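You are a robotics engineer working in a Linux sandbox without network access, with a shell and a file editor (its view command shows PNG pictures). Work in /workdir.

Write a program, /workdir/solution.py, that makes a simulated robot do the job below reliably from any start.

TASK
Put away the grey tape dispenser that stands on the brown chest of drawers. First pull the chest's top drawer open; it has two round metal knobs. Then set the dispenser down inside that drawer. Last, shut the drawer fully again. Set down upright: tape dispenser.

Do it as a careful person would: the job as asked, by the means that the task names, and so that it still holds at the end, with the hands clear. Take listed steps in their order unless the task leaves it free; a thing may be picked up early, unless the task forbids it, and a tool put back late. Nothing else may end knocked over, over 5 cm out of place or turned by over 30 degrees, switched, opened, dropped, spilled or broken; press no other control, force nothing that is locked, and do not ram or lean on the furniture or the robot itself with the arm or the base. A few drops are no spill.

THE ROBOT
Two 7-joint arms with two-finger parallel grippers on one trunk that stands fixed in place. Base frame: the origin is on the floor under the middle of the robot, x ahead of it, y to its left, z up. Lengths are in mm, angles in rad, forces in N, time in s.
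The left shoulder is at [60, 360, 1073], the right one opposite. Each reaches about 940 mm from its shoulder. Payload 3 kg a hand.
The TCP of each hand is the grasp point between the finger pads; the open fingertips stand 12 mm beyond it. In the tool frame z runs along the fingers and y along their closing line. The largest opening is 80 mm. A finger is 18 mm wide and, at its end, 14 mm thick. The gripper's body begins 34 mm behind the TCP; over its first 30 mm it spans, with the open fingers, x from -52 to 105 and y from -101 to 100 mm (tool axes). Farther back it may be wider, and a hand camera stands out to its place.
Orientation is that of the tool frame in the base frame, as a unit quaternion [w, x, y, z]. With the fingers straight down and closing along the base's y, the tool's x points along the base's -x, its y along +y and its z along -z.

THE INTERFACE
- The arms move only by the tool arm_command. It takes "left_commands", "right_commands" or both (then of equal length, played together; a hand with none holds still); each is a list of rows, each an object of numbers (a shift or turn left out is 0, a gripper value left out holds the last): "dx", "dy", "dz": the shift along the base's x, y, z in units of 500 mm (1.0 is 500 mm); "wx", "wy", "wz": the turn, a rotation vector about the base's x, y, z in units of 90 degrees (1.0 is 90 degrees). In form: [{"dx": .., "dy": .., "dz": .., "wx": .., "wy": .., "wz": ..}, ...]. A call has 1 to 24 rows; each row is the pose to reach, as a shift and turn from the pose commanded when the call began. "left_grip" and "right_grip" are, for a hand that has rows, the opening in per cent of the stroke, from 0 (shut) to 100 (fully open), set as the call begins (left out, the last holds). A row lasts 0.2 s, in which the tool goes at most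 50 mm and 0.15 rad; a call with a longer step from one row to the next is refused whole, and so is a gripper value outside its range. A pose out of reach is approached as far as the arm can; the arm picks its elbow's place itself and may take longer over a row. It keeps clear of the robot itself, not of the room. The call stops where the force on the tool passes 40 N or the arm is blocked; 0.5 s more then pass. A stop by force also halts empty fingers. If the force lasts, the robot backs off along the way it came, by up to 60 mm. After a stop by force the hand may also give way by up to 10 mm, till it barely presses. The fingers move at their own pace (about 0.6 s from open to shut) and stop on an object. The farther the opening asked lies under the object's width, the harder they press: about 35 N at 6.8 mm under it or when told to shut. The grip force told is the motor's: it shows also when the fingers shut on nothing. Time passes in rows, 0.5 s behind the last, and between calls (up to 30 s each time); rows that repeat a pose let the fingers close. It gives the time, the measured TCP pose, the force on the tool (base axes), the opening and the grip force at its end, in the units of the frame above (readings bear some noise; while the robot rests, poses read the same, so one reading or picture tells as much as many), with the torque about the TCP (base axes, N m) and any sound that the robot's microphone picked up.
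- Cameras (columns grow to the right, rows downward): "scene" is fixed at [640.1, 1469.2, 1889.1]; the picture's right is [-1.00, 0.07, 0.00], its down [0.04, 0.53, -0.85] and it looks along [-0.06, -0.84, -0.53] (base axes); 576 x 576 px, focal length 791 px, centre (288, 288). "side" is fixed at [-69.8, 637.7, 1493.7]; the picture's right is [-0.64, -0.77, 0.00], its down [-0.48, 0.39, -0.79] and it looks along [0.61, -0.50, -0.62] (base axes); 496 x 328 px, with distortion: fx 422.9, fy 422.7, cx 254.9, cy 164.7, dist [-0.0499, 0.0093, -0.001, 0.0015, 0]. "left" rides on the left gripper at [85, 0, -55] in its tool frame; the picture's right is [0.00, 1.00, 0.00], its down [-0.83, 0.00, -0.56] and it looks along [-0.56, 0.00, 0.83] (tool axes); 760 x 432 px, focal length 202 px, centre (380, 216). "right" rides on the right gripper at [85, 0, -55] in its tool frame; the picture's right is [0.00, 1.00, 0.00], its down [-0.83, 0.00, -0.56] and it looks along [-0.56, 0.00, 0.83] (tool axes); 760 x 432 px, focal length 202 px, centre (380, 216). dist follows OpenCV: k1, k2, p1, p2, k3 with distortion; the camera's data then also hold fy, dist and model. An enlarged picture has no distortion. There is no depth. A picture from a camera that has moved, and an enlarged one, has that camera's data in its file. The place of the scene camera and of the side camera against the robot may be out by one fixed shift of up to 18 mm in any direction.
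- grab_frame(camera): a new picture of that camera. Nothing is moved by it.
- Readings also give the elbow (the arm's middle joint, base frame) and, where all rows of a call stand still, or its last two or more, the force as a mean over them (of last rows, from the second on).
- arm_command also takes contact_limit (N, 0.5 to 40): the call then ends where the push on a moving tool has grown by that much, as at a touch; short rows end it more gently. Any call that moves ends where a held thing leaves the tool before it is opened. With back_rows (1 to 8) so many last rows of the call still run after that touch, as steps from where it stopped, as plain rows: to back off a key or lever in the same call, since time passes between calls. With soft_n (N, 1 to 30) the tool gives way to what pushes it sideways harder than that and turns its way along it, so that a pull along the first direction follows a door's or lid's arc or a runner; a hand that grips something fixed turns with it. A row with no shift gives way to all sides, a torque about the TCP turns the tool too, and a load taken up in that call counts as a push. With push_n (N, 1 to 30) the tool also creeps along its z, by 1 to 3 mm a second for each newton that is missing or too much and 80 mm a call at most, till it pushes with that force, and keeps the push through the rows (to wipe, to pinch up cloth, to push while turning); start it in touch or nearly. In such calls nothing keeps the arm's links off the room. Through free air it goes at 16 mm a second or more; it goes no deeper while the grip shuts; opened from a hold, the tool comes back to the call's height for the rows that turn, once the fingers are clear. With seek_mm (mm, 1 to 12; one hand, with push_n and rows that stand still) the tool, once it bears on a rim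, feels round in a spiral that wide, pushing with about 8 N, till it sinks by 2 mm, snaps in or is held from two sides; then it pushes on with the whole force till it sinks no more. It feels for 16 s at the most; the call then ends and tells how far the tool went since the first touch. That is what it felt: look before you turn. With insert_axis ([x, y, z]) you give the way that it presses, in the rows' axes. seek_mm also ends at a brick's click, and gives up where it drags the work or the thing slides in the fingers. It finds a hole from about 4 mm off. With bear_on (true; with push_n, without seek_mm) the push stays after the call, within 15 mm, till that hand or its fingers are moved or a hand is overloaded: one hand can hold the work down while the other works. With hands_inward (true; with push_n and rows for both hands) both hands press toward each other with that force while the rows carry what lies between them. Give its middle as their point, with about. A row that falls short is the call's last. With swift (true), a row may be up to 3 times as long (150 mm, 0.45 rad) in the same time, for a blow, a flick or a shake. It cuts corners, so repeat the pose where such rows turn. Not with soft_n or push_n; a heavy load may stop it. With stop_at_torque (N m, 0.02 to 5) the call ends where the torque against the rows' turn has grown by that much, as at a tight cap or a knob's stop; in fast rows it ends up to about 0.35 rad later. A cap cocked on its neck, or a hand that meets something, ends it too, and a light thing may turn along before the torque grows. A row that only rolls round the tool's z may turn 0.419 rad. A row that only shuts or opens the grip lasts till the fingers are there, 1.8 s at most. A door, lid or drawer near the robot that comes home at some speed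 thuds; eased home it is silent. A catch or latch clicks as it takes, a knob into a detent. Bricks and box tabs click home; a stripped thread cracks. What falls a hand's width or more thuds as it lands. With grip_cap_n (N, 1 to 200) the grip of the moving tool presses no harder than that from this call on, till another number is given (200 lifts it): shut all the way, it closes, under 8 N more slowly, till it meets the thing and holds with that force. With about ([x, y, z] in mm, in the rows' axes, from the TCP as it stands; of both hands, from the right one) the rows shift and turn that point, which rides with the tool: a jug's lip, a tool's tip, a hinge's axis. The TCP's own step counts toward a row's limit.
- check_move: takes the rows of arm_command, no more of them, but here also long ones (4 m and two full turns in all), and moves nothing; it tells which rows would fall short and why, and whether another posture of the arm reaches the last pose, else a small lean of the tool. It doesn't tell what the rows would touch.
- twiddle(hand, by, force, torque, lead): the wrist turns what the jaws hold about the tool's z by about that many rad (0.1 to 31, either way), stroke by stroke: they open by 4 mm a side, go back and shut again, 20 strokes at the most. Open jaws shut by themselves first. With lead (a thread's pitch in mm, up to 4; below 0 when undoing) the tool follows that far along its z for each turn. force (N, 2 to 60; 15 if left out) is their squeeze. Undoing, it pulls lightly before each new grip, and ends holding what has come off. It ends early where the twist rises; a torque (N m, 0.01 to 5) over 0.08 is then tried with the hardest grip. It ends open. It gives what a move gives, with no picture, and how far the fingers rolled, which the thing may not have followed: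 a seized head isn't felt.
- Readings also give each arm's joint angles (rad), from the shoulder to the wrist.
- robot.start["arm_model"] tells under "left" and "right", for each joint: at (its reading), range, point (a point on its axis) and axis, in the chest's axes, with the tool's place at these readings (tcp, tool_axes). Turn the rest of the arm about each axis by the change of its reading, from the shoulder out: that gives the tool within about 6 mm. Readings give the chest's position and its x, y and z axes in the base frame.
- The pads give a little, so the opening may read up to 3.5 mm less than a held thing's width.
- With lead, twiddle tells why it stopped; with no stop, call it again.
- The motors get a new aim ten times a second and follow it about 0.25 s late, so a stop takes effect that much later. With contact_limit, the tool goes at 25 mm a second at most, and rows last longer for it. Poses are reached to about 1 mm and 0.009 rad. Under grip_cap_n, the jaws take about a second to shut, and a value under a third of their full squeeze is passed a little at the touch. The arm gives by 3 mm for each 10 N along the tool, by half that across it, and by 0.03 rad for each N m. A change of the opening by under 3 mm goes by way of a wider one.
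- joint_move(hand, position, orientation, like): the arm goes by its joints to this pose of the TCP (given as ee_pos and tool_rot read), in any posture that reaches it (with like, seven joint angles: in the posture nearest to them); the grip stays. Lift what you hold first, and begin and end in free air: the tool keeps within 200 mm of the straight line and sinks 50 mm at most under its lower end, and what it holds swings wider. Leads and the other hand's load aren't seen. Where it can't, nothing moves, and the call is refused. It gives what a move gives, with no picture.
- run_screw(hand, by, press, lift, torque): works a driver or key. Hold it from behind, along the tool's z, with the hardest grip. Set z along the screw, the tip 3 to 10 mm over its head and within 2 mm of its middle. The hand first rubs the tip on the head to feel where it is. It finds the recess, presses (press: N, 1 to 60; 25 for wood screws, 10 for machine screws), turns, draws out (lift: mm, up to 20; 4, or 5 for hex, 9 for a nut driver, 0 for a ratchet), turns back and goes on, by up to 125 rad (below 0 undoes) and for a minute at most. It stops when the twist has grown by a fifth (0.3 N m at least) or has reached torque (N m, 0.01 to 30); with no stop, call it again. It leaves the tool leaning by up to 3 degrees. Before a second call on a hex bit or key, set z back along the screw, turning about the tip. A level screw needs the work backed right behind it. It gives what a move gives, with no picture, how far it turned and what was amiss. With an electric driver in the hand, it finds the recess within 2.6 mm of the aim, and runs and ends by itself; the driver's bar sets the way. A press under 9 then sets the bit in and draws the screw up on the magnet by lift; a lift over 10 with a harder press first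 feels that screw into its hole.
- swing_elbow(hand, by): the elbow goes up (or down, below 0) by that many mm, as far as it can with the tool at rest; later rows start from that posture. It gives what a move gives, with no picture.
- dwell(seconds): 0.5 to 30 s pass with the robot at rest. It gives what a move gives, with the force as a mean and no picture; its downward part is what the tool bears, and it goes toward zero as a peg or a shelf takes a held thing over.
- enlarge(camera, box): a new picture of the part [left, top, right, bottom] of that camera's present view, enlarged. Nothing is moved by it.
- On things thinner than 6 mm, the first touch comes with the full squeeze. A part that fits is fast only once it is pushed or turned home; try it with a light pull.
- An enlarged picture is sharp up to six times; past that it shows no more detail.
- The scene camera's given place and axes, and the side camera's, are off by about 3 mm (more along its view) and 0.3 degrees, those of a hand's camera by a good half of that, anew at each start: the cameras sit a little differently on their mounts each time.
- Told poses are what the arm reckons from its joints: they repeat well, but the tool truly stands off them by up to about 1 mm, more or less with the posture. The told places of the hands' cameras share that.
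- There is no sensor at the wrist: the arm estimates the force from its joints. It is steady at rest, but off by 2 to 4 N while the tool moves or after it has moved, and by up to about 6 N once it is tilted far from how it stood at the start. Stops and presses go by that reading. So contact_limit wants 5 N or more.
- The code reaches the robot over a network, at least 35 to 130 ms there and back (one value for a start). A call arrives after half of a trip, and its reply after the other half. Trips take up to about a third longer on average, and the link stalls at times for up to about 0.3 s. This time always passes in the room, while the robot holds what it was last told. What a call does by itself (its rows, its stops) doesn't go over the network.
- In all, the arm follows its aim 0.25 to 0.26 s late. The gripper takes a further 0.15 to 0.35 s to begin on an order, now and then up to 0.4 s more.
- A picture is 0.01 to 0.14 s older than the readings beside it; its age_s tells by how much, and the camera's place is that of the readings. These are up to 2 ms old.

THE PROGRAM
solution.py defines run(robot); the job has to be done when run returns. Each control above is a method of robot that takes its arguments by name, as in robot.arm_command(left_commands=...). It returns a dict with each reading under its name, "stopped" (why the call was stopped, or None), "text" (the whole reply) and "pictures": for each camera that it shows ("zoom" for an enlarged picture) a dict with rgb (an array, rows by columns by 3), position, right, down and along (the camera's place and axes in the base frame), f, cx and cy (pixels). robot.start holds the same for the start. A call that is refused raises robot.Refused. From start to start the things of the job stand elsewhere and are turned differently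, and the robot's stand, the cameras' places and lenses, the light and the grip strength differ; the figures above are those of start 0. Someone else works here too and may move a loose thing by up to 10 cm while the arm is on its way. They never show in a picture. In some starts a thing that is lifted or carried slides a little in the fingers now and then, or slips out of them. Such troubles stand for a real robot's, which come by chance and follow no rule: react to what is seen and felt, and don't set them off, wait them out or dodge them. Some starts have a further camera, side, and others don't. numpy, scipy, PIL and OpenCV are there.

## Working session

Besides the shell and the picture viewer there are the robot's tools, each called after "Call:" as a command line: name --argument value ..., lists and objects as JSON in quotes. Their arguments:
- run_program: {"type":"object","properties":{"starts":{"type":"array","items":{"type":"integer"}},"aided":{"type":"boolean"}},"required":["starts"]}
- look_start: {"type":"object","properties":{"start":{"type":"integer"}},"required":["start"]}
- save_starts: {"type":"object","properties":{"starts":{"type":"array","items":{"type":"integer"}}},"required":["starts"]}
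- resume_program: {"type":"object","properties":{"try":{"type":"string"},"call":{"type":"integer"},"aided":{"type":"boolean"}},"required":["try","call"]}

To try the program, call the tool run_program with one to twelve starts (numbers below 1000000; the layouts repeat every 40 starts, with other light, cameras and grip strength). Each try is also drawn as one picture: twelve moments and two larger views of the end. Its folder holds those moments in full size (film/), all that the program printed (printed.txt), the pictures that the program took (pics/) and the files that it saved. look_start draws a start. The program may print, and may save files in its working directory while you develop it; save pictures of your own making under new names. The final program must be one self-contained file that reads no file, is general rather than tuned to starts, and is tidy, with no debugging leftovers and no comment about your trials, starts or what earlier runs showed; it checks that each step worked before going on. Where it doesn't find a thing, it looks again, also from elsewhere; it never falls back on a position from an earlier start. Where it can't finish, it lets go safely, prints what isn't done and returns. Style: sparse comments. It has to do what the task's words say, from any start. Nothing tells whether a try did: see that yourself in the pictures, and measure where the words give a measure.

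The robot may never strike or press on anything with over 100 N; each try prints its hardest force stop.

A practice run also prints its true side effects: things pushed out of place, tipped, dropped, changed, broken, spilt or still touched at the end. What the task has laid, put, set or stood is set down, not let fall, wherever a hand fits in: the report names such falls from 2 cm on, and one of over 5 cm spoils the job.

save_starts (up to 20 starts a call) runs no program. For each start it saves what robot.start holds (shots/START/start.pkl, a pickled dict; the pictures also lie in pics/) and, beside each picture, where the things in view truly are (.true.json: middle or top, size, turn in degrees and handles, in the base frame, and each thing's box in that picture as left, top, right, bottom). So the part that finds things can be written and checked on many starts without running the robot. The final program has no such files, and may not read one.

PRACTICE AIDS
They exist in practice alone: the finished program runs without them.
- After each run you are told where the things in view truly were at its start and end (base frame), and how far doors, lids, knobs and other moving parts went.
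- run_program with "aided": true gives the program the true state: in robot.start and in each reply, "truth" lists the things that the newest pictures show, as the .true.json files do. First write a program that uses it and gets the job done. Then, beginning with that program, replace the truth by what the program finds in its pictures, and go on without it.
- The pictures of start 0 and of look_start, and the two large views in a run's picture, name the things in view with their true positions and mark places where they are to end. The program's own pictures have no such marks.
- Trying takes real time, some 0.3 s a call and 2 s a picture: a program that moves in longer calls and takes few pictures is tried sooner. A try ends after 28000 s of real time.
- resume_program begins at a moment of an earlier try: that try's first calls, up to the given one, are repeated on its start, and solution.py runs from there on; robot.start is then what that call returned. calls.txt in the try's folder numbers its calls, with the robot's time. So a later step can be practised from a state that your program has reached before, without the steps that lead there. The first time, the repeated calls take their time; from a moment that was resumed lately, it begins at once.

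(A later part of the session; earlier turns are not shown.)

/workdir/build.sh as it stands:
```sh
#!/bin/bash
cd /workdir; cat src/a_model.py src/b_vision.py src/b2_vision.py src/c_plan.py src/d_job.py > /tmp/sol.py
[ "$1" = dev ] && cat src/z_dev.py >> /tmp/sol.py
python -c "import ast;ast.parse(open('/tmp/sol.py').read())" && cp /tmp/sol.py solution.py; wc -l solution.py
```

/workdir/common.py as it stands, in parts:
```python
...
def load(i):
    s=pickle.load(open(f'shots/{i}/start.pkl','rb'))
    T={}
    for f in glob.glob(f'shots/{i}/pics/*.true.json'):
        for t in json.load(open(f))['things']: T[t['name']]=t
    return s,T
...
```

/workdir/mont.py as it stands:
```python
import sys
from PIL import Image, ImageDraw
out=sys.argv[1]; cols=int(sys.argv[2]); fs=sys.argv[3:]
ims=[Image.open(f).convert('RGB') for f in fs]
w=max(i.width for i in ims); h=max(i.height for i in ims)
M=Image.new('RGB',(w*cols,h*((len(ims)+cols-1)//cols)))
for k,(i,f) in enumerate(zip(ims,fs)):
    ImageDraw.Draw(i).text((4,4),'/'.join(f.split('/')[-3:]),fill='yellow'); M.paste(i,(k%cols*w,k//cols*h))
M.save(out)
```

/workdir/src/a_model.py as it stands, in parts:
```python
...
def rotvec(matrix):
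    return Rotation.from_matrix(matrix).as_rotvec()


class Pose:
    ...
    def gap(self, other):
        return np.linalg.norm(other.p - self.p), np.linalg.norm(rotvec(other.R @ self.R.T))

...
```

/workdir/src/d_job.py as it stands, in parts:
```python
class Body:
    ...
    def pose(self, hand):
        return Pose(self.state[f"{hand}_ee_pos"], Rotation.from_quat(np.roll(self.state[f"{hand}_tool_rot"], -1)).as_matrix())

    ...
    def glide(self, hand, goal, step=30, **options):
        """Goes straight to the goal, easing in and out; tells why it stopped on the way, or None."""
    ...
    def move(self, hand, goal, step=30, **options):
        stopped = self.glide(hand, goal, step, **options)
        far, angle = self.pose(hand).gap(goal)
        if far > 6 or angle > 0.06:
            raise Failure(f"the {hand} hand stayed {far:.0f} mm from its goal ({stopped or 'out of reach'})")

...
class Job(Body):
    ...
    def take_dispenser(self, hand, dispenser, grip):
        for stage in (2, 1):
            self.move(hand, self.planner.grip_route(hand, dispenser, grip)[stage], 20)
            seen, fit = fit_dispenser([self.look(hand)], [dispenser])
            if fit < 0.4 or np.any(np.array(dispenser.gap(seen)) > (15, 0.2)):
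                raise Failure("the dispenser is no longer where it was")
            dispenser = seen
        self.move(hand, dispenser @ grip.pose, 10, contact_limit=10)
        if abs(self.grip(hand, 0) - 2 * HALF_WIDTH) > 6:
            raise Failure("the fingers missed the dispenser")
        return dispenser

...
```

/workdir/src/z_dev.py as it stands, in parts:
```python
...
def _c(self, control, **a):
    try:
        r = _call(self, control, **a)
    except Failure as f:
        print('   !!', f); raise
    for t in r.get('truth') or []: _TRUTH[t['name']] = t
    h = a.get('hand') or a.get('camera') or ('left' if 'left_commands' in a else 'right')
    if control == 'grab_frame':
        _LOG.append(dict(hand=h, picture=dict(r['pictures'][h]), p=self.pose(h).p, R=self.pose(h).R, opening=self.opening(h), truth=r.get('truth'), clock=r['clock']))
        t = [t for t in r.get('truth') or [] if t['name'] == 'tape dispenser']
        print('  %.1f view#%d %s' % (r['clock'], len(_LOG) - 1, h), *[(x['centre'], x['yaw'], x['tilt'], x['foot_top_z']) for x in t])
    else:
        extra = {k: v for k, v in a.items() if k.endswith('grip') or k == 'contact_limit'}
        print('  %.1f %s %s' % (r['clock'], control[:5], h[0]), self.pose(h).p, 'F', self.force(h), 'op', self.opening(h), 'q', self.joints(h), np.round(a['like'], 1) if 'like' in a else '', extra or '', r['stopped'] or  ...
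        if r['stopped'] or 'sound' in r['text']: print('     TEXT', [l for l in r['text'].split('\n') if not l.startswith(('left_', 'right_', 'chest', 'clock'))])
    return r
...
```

```bash
cd /workdir; sed -i "s/clock=r\['clock'\]/clock=self.state['clock']/; s/(r\['clock'\], len(_LOG)/(self.state['clock'], len(_LOG)/" src/z_dev.py; ./build.sh dev; wc -l src/*
```

```text
1056 solution.py
  176 src/a_model.py
  167 src/b2_vision.py
  130 src/b_vision.py
  241 src/c_plan.py
  290 src/d_job.py
   52 src/z_dev.py
 1056 total
```

Call:
run_program --starts '[2]' --aided true

```text
start 2: the program ran to its end; ended at 45 s after 20 calls; force stops 0; side effects: none; picture: runs/008_start2/film.png
truly, at the start (base frame, mm): top supply chest drawer middle [755.0, -100.0, 749.0], slid to 0.0 (shut 0.0, open 343.0); tape dispenser middle [751.0, -163.0, 916.0], turned -33.0 degrees; mug middle [747.0, 131.0, 927.0], turned -160.0 degrees; hole punch lever middle [920.0, 0.0, 938.0], turned to -0.0 degrees (shut 0.0, open 16.0); hole punch middle [920.0, 10.0, 899.0], turned 0.0 degrees
truly, at the end (base frame, mm): top supply chest drawer middle [456.0, -100.0, 749.0], slid to 299.8 (shut 0.0, open 343.0); tape dispenser middle [751.0, -163.0, 916.0], turned -33.0 degrees; top supply chest drawer inside top [516.0, -100.0, 715.0], turned -90.0 degrees; marker pen middle [366.0, 162.0, 724.0], turned -86.0 degrees
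truly, parts that move: top supply chest drawer slides from 0 (shut) to 343 (open) mm: 0 at the start, 0 to 299.8 on the way, 299.8 at the end; hole punch lever turns from 0 (shut) to 16 (open) degrees: -0 at the start, -0 to -0 on the way, -0 at the end; second supply chest drawer slides from 0 (shut) to 343 (open) mm: 0 at the start, 0 to 0 on the way, 0 at the end
2.07, -1.76, 0.88, -0.9], 300.00, 1, 72, 0)) 7.8s
  17.7 joint r [ 565.4 -346.6 1218.7] F [ 0.6 -0.7  2.8] op 80.0 q [ 0.4 -0.3 -0.1  2.2 -1.   1.3 -0.6] [ 0.4 -0.3 -0.1  2.2 -1.   1.3 -0.6]   
  20.3 joint r [ 538.5  100.2 1059.3] F [-0.7 -4.   1. ] op 80.0 q [ 0.9  0.2 -0.   2.1 -1.8  0.9 -0.9] [ 0.9  0.2  0.   2.1 -1.8  0.9 -0.9]   
  21.9 arm_c r [ 537.3  101.6 1060.2] F [-1.6 -2.5  1.3] op 80.0 q [ 0.9  0.2  0.   2.1 -1.8  0.9 -0.9]    
  21.9 view#2 right ([751.0, -163.0, 916.0], -33.0, 0, [880.0, 952.0])
* spot_knob [582.72, 100.62, 768.38] 0.0s
  24.2 arm_c r [565.2 100.8 910.1] F [ 1.1 -2.2  3.7] op 80.0 q [ 0.9  0.5 -0.   2.  -2.   0.9 -0.6]    
  24.2 view#3 right ([751.0, -163.0, 916.0], -33.0, 0, [880.0, 952.0])
* spot_knob [583.27, 102.38, 769.06] 0.0s
  27.1 arm_c r [565.2 101.8 820.7] F [-0.2 -2.6  3. ] op 80.0 q [ 0.9  0.7 -0.   1.9 -2.   1.  -0.5]    
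  27.1 view#4 right ([751.0, -163.0, 916.0], -33.0, 0, [880.0, 952.0])
* spot_knob [584.94, 101.97, 769.55] 0.0s
  30.3 arm_c r [581.1 101.4 769.3] F [-0.7 -2.   3.8] op 80.0 q [ 0.9  0.9 -0.   1.8 -2.1  1.  -0.4]  {'contact_limit': 12}  
  31.5 arm_c r [581.  101.3 769.4] F [-0.7 -2.3  3.3] op 34.2 q [ 0.9  0.9 -0.   1.8 -2.1  1.  -0.4]  {'right_grip': 0}  
* take_knob (<[583.9 101.8 769.3] 0.1>, [-0.7, -2.0, 3.8]) 0.2s
  32.3 arm_c r [581.  101.3 769.4] F [-1.4 -2.8  4.1] op 34.2 q [ 0.9  0.9 -0.   1.8 -2.1  1.  -0.4]    
  35.3 arm_c r [487.4 101.2 769.7] F [14.1  0.3  1.4] op 34.2 q [ 1.   0.8  0.   2.  -2.   1.1 -0.4]    
  38.3 arm_c r [382.2 101.1 769.7] F [12.  -2.7  2.5] op 34.2 q [ 1.1  0.7  0.1  2.1 -1.8  1.2 -0.3]    
  41.3 arm_c r [280.7 100.9 769.9] F [12.6 -2.6  3.8] op 34.2 q [ 1.2  0.7  0.2  2.2 -1.7  1.4 -0.3]    
  43.2 arm_c r [280.6 100.9 769.9] F [ 0.5 -2.3  3.2] op 79.6 q [ 1.2  0.7  0.2  2.2 -1.7  1.4 -0.3]  {'right_grip': 100}  
  44.8 arm_c r [258.6 102.  818.9] F [-0.4 -3.2  1.9] op 79.6 q [ 1.2  0.6  0.3  2.3 -1.6  1.4 -0.3]    
Trying again: the right hand stayed 7 mm from its goal (out of reach)
Trying again: the right arm has no clear way
Trying again: the right arm has no clear way
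Trying again: the right arm has no clear way
Trying again: the right arm has no clear way
Trying again: the right arm has no clear way
Trying again: the right arm has no clear way
Trying again: the right arm has no clear way
Trying again: the right arm has no clear way
Stopped: the dispenser could not be put into the drawer. Not done: set the dispenser down in it, shut the drawer.
```

```bash
cd /workdir; cat runs/008_start2/calls.txt | cut -c1-200; head -20 runs/008_start2/printed.txt; python - <<'E'
from common import *
s,T=load(2); print(s['text'])
E
```

```text
1 3.6 s arm_command
2 3.8 s grab_frame
3 6.6 s arm_command
4 6.7 s grab_frame
5 17.7 s joint_move
6 20.3 s joint_move
7 21.9 s arm_command
8 22.0 s grab_frame
9 24.2 s arm_command
10 24.4 s grab_frame
11 27.1 s arm_command
12 27.2 s grab_frame
13 30.3 s arm_command
14 31.5 s arm_command
15 32.3 s arm_command
16 35.3 s arm_command
17 38.3 s arm_command
18 41.3 s arm_command
19 43.2 s arm_command
20 44.8 s arm_command
  3.6 arm_c l [ 329.9  490.3 1249.8] F [-0.8 -0.5  0.7] op 80.0 q [-0.1 -0.8 -0.2  2.3 -0.2  1.6 -0.3]  {'left_grip': 100}  
  3.6 view#0 left ([751.0, -163.0, 916.0], -33.0, 0, [880.0, 952.0])
  6.6 arm_c r [ 329.4 -489.8 1249.9] F [-0.7  0.3  0.7] op 80.0 q [-0.  -0.8 -0.2  2.3 -0.2  1.7 -0.2]  {'right_grip': 100}  
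  6.6 view#1 right ([751.0, -163.0, 916.0], -33.0, 0, [880.0, 952.0])
* find_chest (<[586.2 -99.9   0. ] 0.1>, [0.7, 0.76, 0.72, 0.87]) 0.5s
* knob_options (952, (3.02, right, [0.91, 0.21, 0.01, 2.07, -1.76, 0.88, -0.9], 300.00, 1, 72, 0)) 7.8s
  17.7 joint r [ 565.4 -346.6 1218.7] F [ 0.6 -0.7  2.8] op 80.0 q [ 0.4 -0.3 -0.1  2.2 -1.   1.3 -0.6] [ 0.4 -0.3 -0.1  2.2 -1.   1.3 -0.6]   
  20.3 joint r [ 538.5  100.2 1059.3] F [-0.7 -4.   1. ] op 80.0 q [ 0.9  0.2 -0.   2.1 -1.8  0.9 -0.9] [ 0.9  0.2  0.   2.1 -1.8  0.9 -0.9]   
  21.9 arm_c r [ 537.3  101.6 1060.2] F [-1.6 -2.5  1.3] op 80.0 q [ 0.9  0.2  0.   2.1 -1.8  0.9 -0.9]    
  21.9 view#2 right ([751.0, -163.0, 916.0], -33.0, 0, [880.0, 952.0])
* spot_knob [582.72, 100.62, 768.38] 0.0s
  24.2 arm_c r [565.2 100.8 910.1] F [ 1.1 -2.2  3.7] op 80.0 q [ 0.9  0.5 -0.   2.  -2.   0.9 -0.6]    
  24.2 view#3 right ([751.0, -163.0, 916.0], -33.0, 0, [880.0, 952.0])
* spot_knob [583.27, 102.38, 769.06] 0.0s
  27.1 arm_c r [565.2 101.8 820.7] F [-0.2 -2.6  3. ] op 80.0 q [ 0.9  0.7 -0.   1.9 -2.   1.  -0.5]    
  27.1 view#4 right ([751.0, -163.0, 916.0], -33.0, 0, [880.0, 952.0])
* spot_knob [584.94, 101.97, 769.55] 0.0s
  30.3 arm_c r [581.1 101.4 769.3] F [-0.7 -2.   3.8] op 80.0 q [ 0.9  0.9 -0.   1.8 -2.1  1.  -0.4]  {'contact_limit': 12}  
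  31.5 arm_c r [581.  101.3 769.4] F [-0.7 -2.3  3.3] op 34.2 q [ 0.9  0.9 -0.   1.8 -2.1  1.  -0.4]  {'right_grip': 0}  
* take_knob (<[583.9 101.8 769.3] 0.1>, [-0.7, -2.0, 3.8]) 0.2s
clock: 0.0
left_ee_pos: [635.3, 266.3, 1110.0]
left_tool_rot: [0.0, 0.0, 1.0, 0.0]
left_force: [0.0, 0.0, 0.0]
left_moment: [0.0, 0.0, 0.0]
left_opening: 80.0
left_finger_force: 0.1
left_joint angles: [0.112, 0.08, 0.051, 1.868, -0.003, 1.194, 0.164]
left_elbow: [166.0, 344.0, 1380.9]
right_ee_pos: [456.5, -259.4, 1134.4]
right_tool_rot: [0.0, 0.0, 1.0, 0.0]
right_force: [0.0, 0.0, 0.0]
right_moment: [0.0, 0.0, 0.0]
right_opening: 80.0
right_finger_force: 0.1
right_joint angles: [0.126, -0.469, 0.106, 2.379, 0.051, 1.23, 0.204]
right_elbow: [-9.9, -360.0, 1392.0]
chest position: [-0.1, -0.0, 1073.1]
chest axes: [[1.0, 0.0, 0.0], [0.0, 1.0, 0.0], [0.0, 0.0, 1.0]]
```

View /workdir/runs/008_start2/film.png

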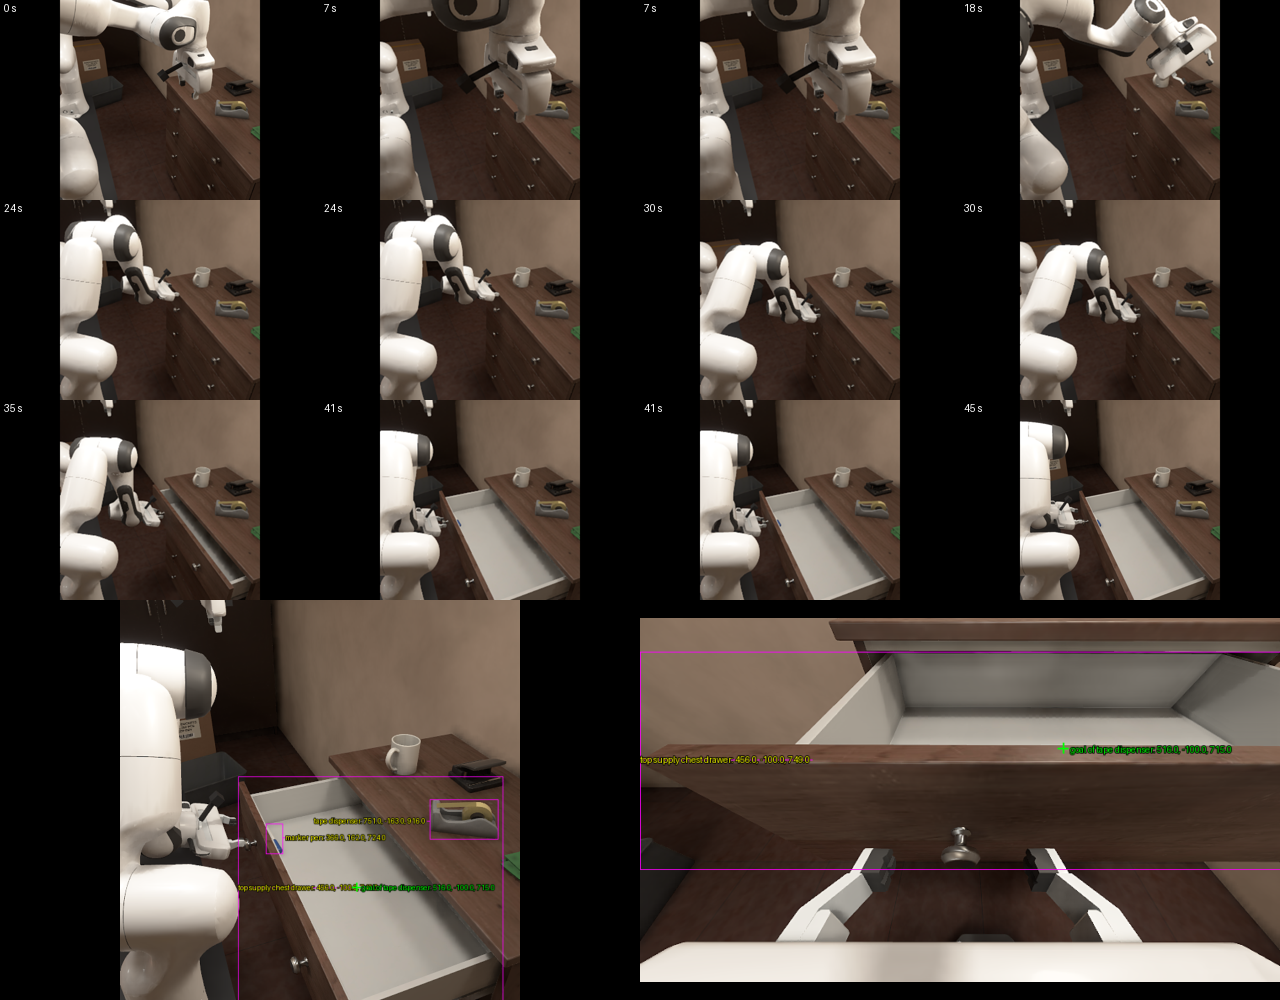

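```bash
cd /workdir; python - <<'E'
s=open('src/d_job.py').read()
s=s.replace('''        stopped = self.glide(hand, goal, step, **options)
        far, angle = self.pose(hand).gap(goal)
        if far > 6 or angle > 0.06:
''','''        stopped = None
        for _ in range(2):
            if not stopped and np.any(self.pose(hand).gap(goal) > (2.5, 0.03)):
                stopped = self.glide(hand, goal, step, **options)
        far, angle = self.pose(hand).gap(goal)
        if far > 6 or angle > 0.06:
''')
s=s.replace("np.array(dispenser.gap(seen))","dispenser.gap(seen)")
open('src/d_job.py','w').write(s)
s=open('src/a_model.py').read()
s=s.replace("return np.linalg.norm(other.p - self.p), np.linalg.norm(rotvec(other.R @ self.R.T))","return np.linalg.norm([other.p - self.p, rotvec(other.R @ self.R.T)], axis=1)")
open('src/a_model.py','w').write(s)
E
./build.sh dev
```

```text
1059 solution.py
```

Call:
run_program --starts '[2]' --aided true

```text
start 2: the program ran to its end; ended at 136 s after 67 calls; force stops 0; side effects: none; picture: runs/009_start2/film.png
truly, at the start (base frame, mm): top supply chest drawer middle [755.0, -100.0, 749.0], slid to 0.0 (shut 0.0, open 343.0); tape dispenser middle [751.0, -163.0, 916.0], turned -33.0 degrees; mug middle [747.0, 131.0, 927.0], turned -160.0 degrees; hole punch lever middle [920.0, 0.0, 938.0], turned to -0.0 degrees (shut 0.0, open 16.0); hole punch middle [920.0, 10.0, 899.0], turned 0.0 degrees
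truly, at the end (base frame, mm): top supply chest drawer middle [755.0, -100.0, 749.0], slid to -0.0 (shut 0.0, open 343.0); tape dispenser middle [797.0, 110.0, 751.0], turned -29.0 degrees; mug middle [747.0, 131.0, 927.0], turned -160.0 degrees; hole punch lever middle [920.0, 0.0, 938.0], turned to -0.0 degrees (shut 0.0, open 16.0); hole punch middle [920.0, 10.0, 899.0], turned 0.0 degrees
truly, parts that move: top supply chest drawer slides from 0 (shut) to 343 (open) mm: 0 at the start, 0 to 299 on the way, -0 at the end; hole punch lever turns from 0 (shut) to 16 (open) degrees: -0 at the start, -0 to -0 on the way, -0 at the end; second supply chest drawer slides from 0 (shut) to 343 (open) mm: 0 at the start, 0 to 0 on the way, 0 at the end
8  0.3  0.1  1.7 -0.   1.1  1.3]    
  101.5 view#13 right ([498.0, 110.0, 751.0], -29.0, 0, [715.0, 787.0])
* fit_dispenser (<[490.5 114.4 715. ] 151.4>, 0.84) 0.0s
  103.9 joint r [ 422.4   79.9 1039.2] F [ 1.2  0.1 -0.3] op 80.0 q [ 0.9  0.1  0.2  2.  -0.8  1.2  0.2] [ 0.9  0.1  0.1  2.  -0.8  1.2  0.2]   
  106.2 joint r [ 336.1  100.5 1060.7] F [ 0.5 -4.1  0.3] op 80.0 q [ 1.  -0.   0.3  2.4 -1.5  1.2 -0.8] [ 1.1 -0.   0.2  2.4 -1.5  1.2 -0.8]   
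  106.2 view#14 right ([498.0, 110.0, 751.0], -29.0, 0, [715.0, 787.0])
* spot_knob [306.2, 114.43, 767.6] 0.0s
  108.9 arm_c r [287.7 114.4 909.8] F [-0.4 -1.7  4.3] op 80.0 q [ 1.1  0.3  0.3  2.3 -1.6  1.3 -0.5]    
  108.9 view#15 right ([498.0, 110.0, 751.0], -29.0, 0, [715.0, 787.0])
* spot_knob [285.02, 100.29, 765.32] 0.0s
  111.7 arm_c r [275.4 106.2 819.3] F [-0.8 -3.2  2.9] op 80.0 q [ 1.2  0.6  0.3  2.3 -1.6  1.4 -0.3]    
  111.7 view#16 right ([498.0, 110.0, 751.0], -29.0, 0, [715.0, 787.0])
* spot_knob [285.1, 101.52, 765.98] 0.0s
  114.9 arm_c r [286.2 103.2 766.5] F [-1.  -1.4  1.1] op 80.0 q [ 1.2  0.7  0.3  2.2 -1.7  1.4 -0.3]  {'contact_limit': 12}  
  116.3 arm_c r [286.3 100.9 766.8] F [ 0.5 -7.9  2.2] op 34.2 q [ 1.2  0.7  0.3  2.2 -1.7  1.4 -0.3]  {'right_grip': 0}  
* take_knob (<[289.3 103.7 766.1] 0.1>, [-1.0, -1.4, 1.1]) 0.2s
  117.2 arm_c r [286.3 100.9 766.8] F [ 0.6 -8.2  2.7] op 34.2 q [ 1.2  0.7  0.3  2.2 -1.7  1.4 -0.3]    
  120.0 arm_c r [373.  101.2 766.4] F [-14.5  -6.4   1.8] op 34.2 q [ 1.1  0.7  0.2  2.1 -1.8  1.3 -0.3]    
  123.0 arm_c r [473.3 101.1 766.7] F [-15.3  -7.3   3.8] op 34.2 q [ 1.   0.8  0.1  2.  -2.   1.1 -0.4]    
  125.8 arm_c r [567.  101.1 766.6] F [-13.2  -2.8   3.1] op 34.2 q [ 0.9  0.9  0.   1.8 -2.1  1.  -0.4]    
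  127.4 arm_c r [585.6 101.1 766.5] F [-24.9 -10.5   4.1] op 34.2 q [ 0.9  0.9  0.   1.8 -2.1  1.  -0.5]  {'contact_limit': 20}  
  129.5 arm_c r [585.7 101.1 766.6] F [-2.5 -3.2  2.1] op 79.8 q [ 0.9  0.9  0.   1.8 -2.1  1.  -0.5]  {'right_grip': 100}  
  131.1 arm_c r [582.6 100.3 821.3] F [ 0.4 -2.2  1.3] op 79.8 q [ 0.9  0.8 -0.   1.8 -2.   1.  -0.5]    
  131.9 arm_c r [570.8 101.4 820.5] F [ 0.3 -2.1  2.2] op 79.8 q [ 0.9  0.7  0.   1.9 -2.   1.  -0.5]    
  133.5 arm_c r [570.6 101.2 909.1] F [-1.6 -2.   1.2] op 79.8 q [ 0.9  0.5  0.   2.  -2.   0.9 -0.6]    
  135.9 arm_c r [ 539.7  101.6 1060.1] F [ 0.  -1.4 -0.3] op 79.8 q [ 0.9  0.2  0.   2.1 -1.8  0.9 -0.9]    
The dispenser stands in the top drawer, and the drawer is shut.
```

```bash
cd /workdir; sed -n 24,75p runs/009_start2/printed.txt | cut -c1-210; python mont.py /tmp/m1.png 2 $(ls runs/009_start2/pics/*_{left,right}.png | sort | sed -n '8,17p')
```

```text
  42.2 arm_c r [282.  101.1 770.6] F [ 1.5 -2.1  2.8] op 79.6 q [ 1.2  0.7  0.2  2.2 -1.7  1.4 -0.3]  {'right_grip': 100}  
  43.8 arm_c r [259.6 101.1 819.3] F [ 0.  -2.4  1.3] op 79.6 q [ 1.2  0.6  0.3  2.3 -1.6  1.4 -0.3]    
  44.6 arm_c r [266.7 101.1 819.8] F [-1.4 -3.   2.6] op 79.6 q [ 1.2  0.6  0.3  2.3 -1.6  1.4 -0.3]    
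  46.4 arm_c r [266.8 100.2 910.1] F [ 1.  -2.   2.4] op 79.6 q [ 1.2  0.3  0.3  2.4 -1.5  1.3 -0.5]    
  48.8 arm_c r [ 336.9  100.7 1060.2] F [-1.6  0.   1.4] op 79.6 q [ 1.1 -0.   0.2  2.4 -1.5  1.2 -0.8]    
  51.4 joint r [ 453.7  100.9 1118.1] F [-0.6 -1.8  2.3] op 79.6 q [ 1.   0.1  0.2  1.9 -1.   1.3  0.4] [ 0.9  0.1  0.2  1.9 -1.   1.3  0.4]   
  53.8 joint r [ 546.9   92.5 1176. ] F [-0.6 -0.8  0.7] op 79.6 q [ 0.8  0.3  0.1  1.4 -0.5  1.4  1.6] [ 0.8  0.3  0.1  1.5 -0.5  1.4  1.6]   
  53.8 view#5 right ([751.0, -163.0, 916.0], -33.0, 0, [880.0, 952.0])
  57.2 joint r [ 542.  -233.1 1135.3] F [-0.3  0.3  0.6] op 79.6 q [ 0.2 -0.2  0.   2.1  0.   1.2 -0.2] [ 0.2 -0.2  0.1  2.1  0.   1.2 -0.2]   
  57.2 view#6 right ([751.0, -163.0, 916.0], -33.0, 0, [880.0, 952.0])
* fit_dispenser (<[ 752.4 -163.8  880. ] -33.5>, 0.69) 0.1s
  59.4 joint r [ 667.7 -213.  1176.4] F [-1.5 -1.2  0.8] op 79.6 q [ 0.2  0.1  0.   1.6 -0.1  1.3  0.3] [ 0.3  0.1 -0.   1.6 -0.1  1.3  0.3]   
  61.0 joint r [ 768.6 -193.7 1185.2] F [-1.2 -1.6  2.7] op 79.6 q [ 0.3  0.5 -0.   1.1 -0.2  1.4  0.8] [ 0.3  0.5 -0.   1.1 -0.1  1.4  0.8]   
  61.0 view#7 right ([751.0, -163.0, 916.0], -33.0, 0, [880.0, 952.0])
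* fit_dispenser (<[ 751.9 -162.7  880. ] -32.1>, 0.75) 0.2s
* carry_options (8, (3.36, right, [0.35, 0.41, -0.1, 1.54, 0.04, 1.2, 0.8], Grip(lean=0, x=10, z=38, flipped=False, roll=0), <[497.  110.2 715. ] -29.9>, 45)) 8.5s
  71.4 joint r [ 711.6 -180.9 1060.8] F [-0.1  0.5 -0.1] op 79.6 q [ 0.3  0.4 -0.1  1.5  0.   1.2  0.8] [ 0.3  0.4 -0.1  1.5  0.   1.2  0.8]   
  71.4 view#8 right ([751.0, -163.0, 916.0], -33.0, 0, [880.0, 952.0])
* fit_dispenser (<[ 751.8 -163.2  880. ] -33.3>, 0.85) 0.1s
  73.9 arm_c r [ 760.5 -169.2  975.5] F [0.3 0.8 0.6] op 79.6 q [ 0.3  0.6 -0.1  1.4  0.   1.1  0.8]    
  73.9 view#9 right ([751.0, -163.0, 916.0], -33.0, 0, [880.0, 952.0])
* fit_dispenser (<[ 750.6 -163.2  880. ] -33.3>, 0.89) 0.1s
  77.2 arm_c r [ 759.2 -168.5  920.8] F [-0.7  1.5  0.6] op 79.6 q [ 0.3  0.7 -0.1  1.4  0.   1.   0.8]  {'contact_limit': 10}  
  78.9 arm_c r [ 759.3 -168.2  920.8] F [-0.3  2.4  0.7] op 58.0 q [ 0.3  0.7 -0.1  1.4  0.   1.   0.8]  {'right_grip': 0}  
  80.7 arm_c r [ 759.  -169.   966.2] F [-1.  -0.1 -5. ] op 58.0 q [ 0.3  0.7 -0.1  1.4  0.   1.1  0.8]    
  80.7 view#10 right ([751.0, -164.0, 961.0], -33.0, 0, [925.0, 998.0])
  84.3 arm_c r [632.1 -31.6 966.2] F [-1.2  0.1 -4. ] op 58.0 q [0.5 0.4 0.  1.7 0.  1.  1.1]    
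  87.7 arm_c r [505.6 104.8 966.1] F [ 0.2 -0.8 -7.1] op 58.0 q [ 0.7  0.4  0.1  1.8 -0.1  0.9  1.4]    
  87.7 view#11 right ([497.0, 110.0, 961.0], -29.0, 1, [924.0, 998.0])
  92.1 arm_c r [506.  105.7 790.3] F [-0.4 -0.8 -4.1] op 58.0 q [ 0.8  0.7  0.   1.8 -0.   0.6  1.4]    
  92.1 view#12 right ([497.0, 111.0, 786.0], -29.0, 0, [749.0, 822.0])
  95.2 arm_c r [506.  105.1 755.9] F [ 0.8 -2.3 -3.8] op 58.0 q [ 0.8  0.8  0.   1.8 -0.   0.6  1.4]  {'contact_limit': 12} stopped in row 8 (right hand): the force on the tool changed by as much as was asked; 
     TEXT ["right joints allow a turn about the tool's z of: [1.222, -5.585]", "stopped in row 8 (right hand): the force on the tool changed by as much as was asked; the commanded pose now lies on the row's lin
  96.4 arm_c r [505.5 104.8 755.8] F [ 2.2 -1.2  1.6] op 80.0 q [ 0.8  0.8  0.   1.8 -0.   0.6  1.4]  {'right_grip': 100}  
  98.0 arm_c r [505.5 104.6 800.9] F [0.5 0.8 1. ] op 80.0 q [ 0.8  0.7  0.   1.8 -0.   0.6  1.3]    
  101.5 arm_c r [ 505.4  105.1 1060.2] F [-0.2  0.4  0.9] op 80.0 q [ 0.8  0.3  0.1  1.7 -0.   1.1  1.3]    
  101.5 view#13 right ([498.0, 110.0, 751.0], -29.0, 0, [715.0, 787.0])
* fit_dispenser (<[490.5 114.4 715. ] 151.4>, 0.84) 0.0s
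  103.9 joint r [ 422.4   79.9 1039.2] F [ 1.2  0.1 -0.3] op 80.0 q [ 0.9  0.1  0.2  2.  -0.8  1.2  0.2] [ 0.9  0.1  0.1  2.  -0.8  1.2  0.2]   
  106.2 joint r [ 336.1  100.5 1060.7] F [ 0.5 -4.1  0.3] op 80.0 q [ 1.  -0.   0.3  2.4 -1.5  1.2 -0.8] [ 1.1 -0.   0.2  2.4 -1.5  1.2 -0.8]   
  106.2 view#14 right ([498.0, 110.0, 751.0], -29.0, 0, [715.0, 787.0])
* spot_knob [306.2, 114.43, 767.6] 0.0s
  108.9 arm_c r [287.7 114.4 909.8] F [-0.4 -1.7  4.3] op 80.0 q [ 1.1  0.3  0.3  2.3 -1.6  1.3 -0.5]    
  108.9 view#15 right ([498.0, 110.0, 751.0], -29.0, 0, [715.0, 787.0])
* spot_knob [285.02, 100.29, 765.32] 0.0s
  111.7 arm_c r [275.4 106.2 819.3] F [-0.8 -3.2  2.9] op 80.0 q [ 1.2  0.6  0.3  2.3 -1.6  1.4 -0.3]    
  111.7 view#16 right ([498.0, 110.0, 751.0], -29.0, 0, [715.0, 787.0])
* spot_knob [285.1, 101.52, 765.98] 0.0s
  114.9 arm_c r [286.2 103.2 766.5] F [-1.  -1.4  1.1] op 80.0 q [ 1.2  0.7  0.3  2.2 -1.7  1.4 -0.3]  {'contact_limit': 12}  
  116.3 arm_c r [286.3 100.9 766.8] F [ 0.5 -7.9  2.2] op 34.2 q [ 1.2  0.7  0.3  2.2 -1.7  1.4 -0.3]  {'right_grip': 0}  
* take_knob (<[289.3 103.7 766.1] 0.1>, [-1.0, -1.4, 1.1]) 0.2s
  117.2 arm_c r [286.3 100.9 766.8] F [ 0.6 -8.2  2.7] op 34.2 q [ 1.2  0.7  0.3  2.2 -1.7  1.4 -0.3]    
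```

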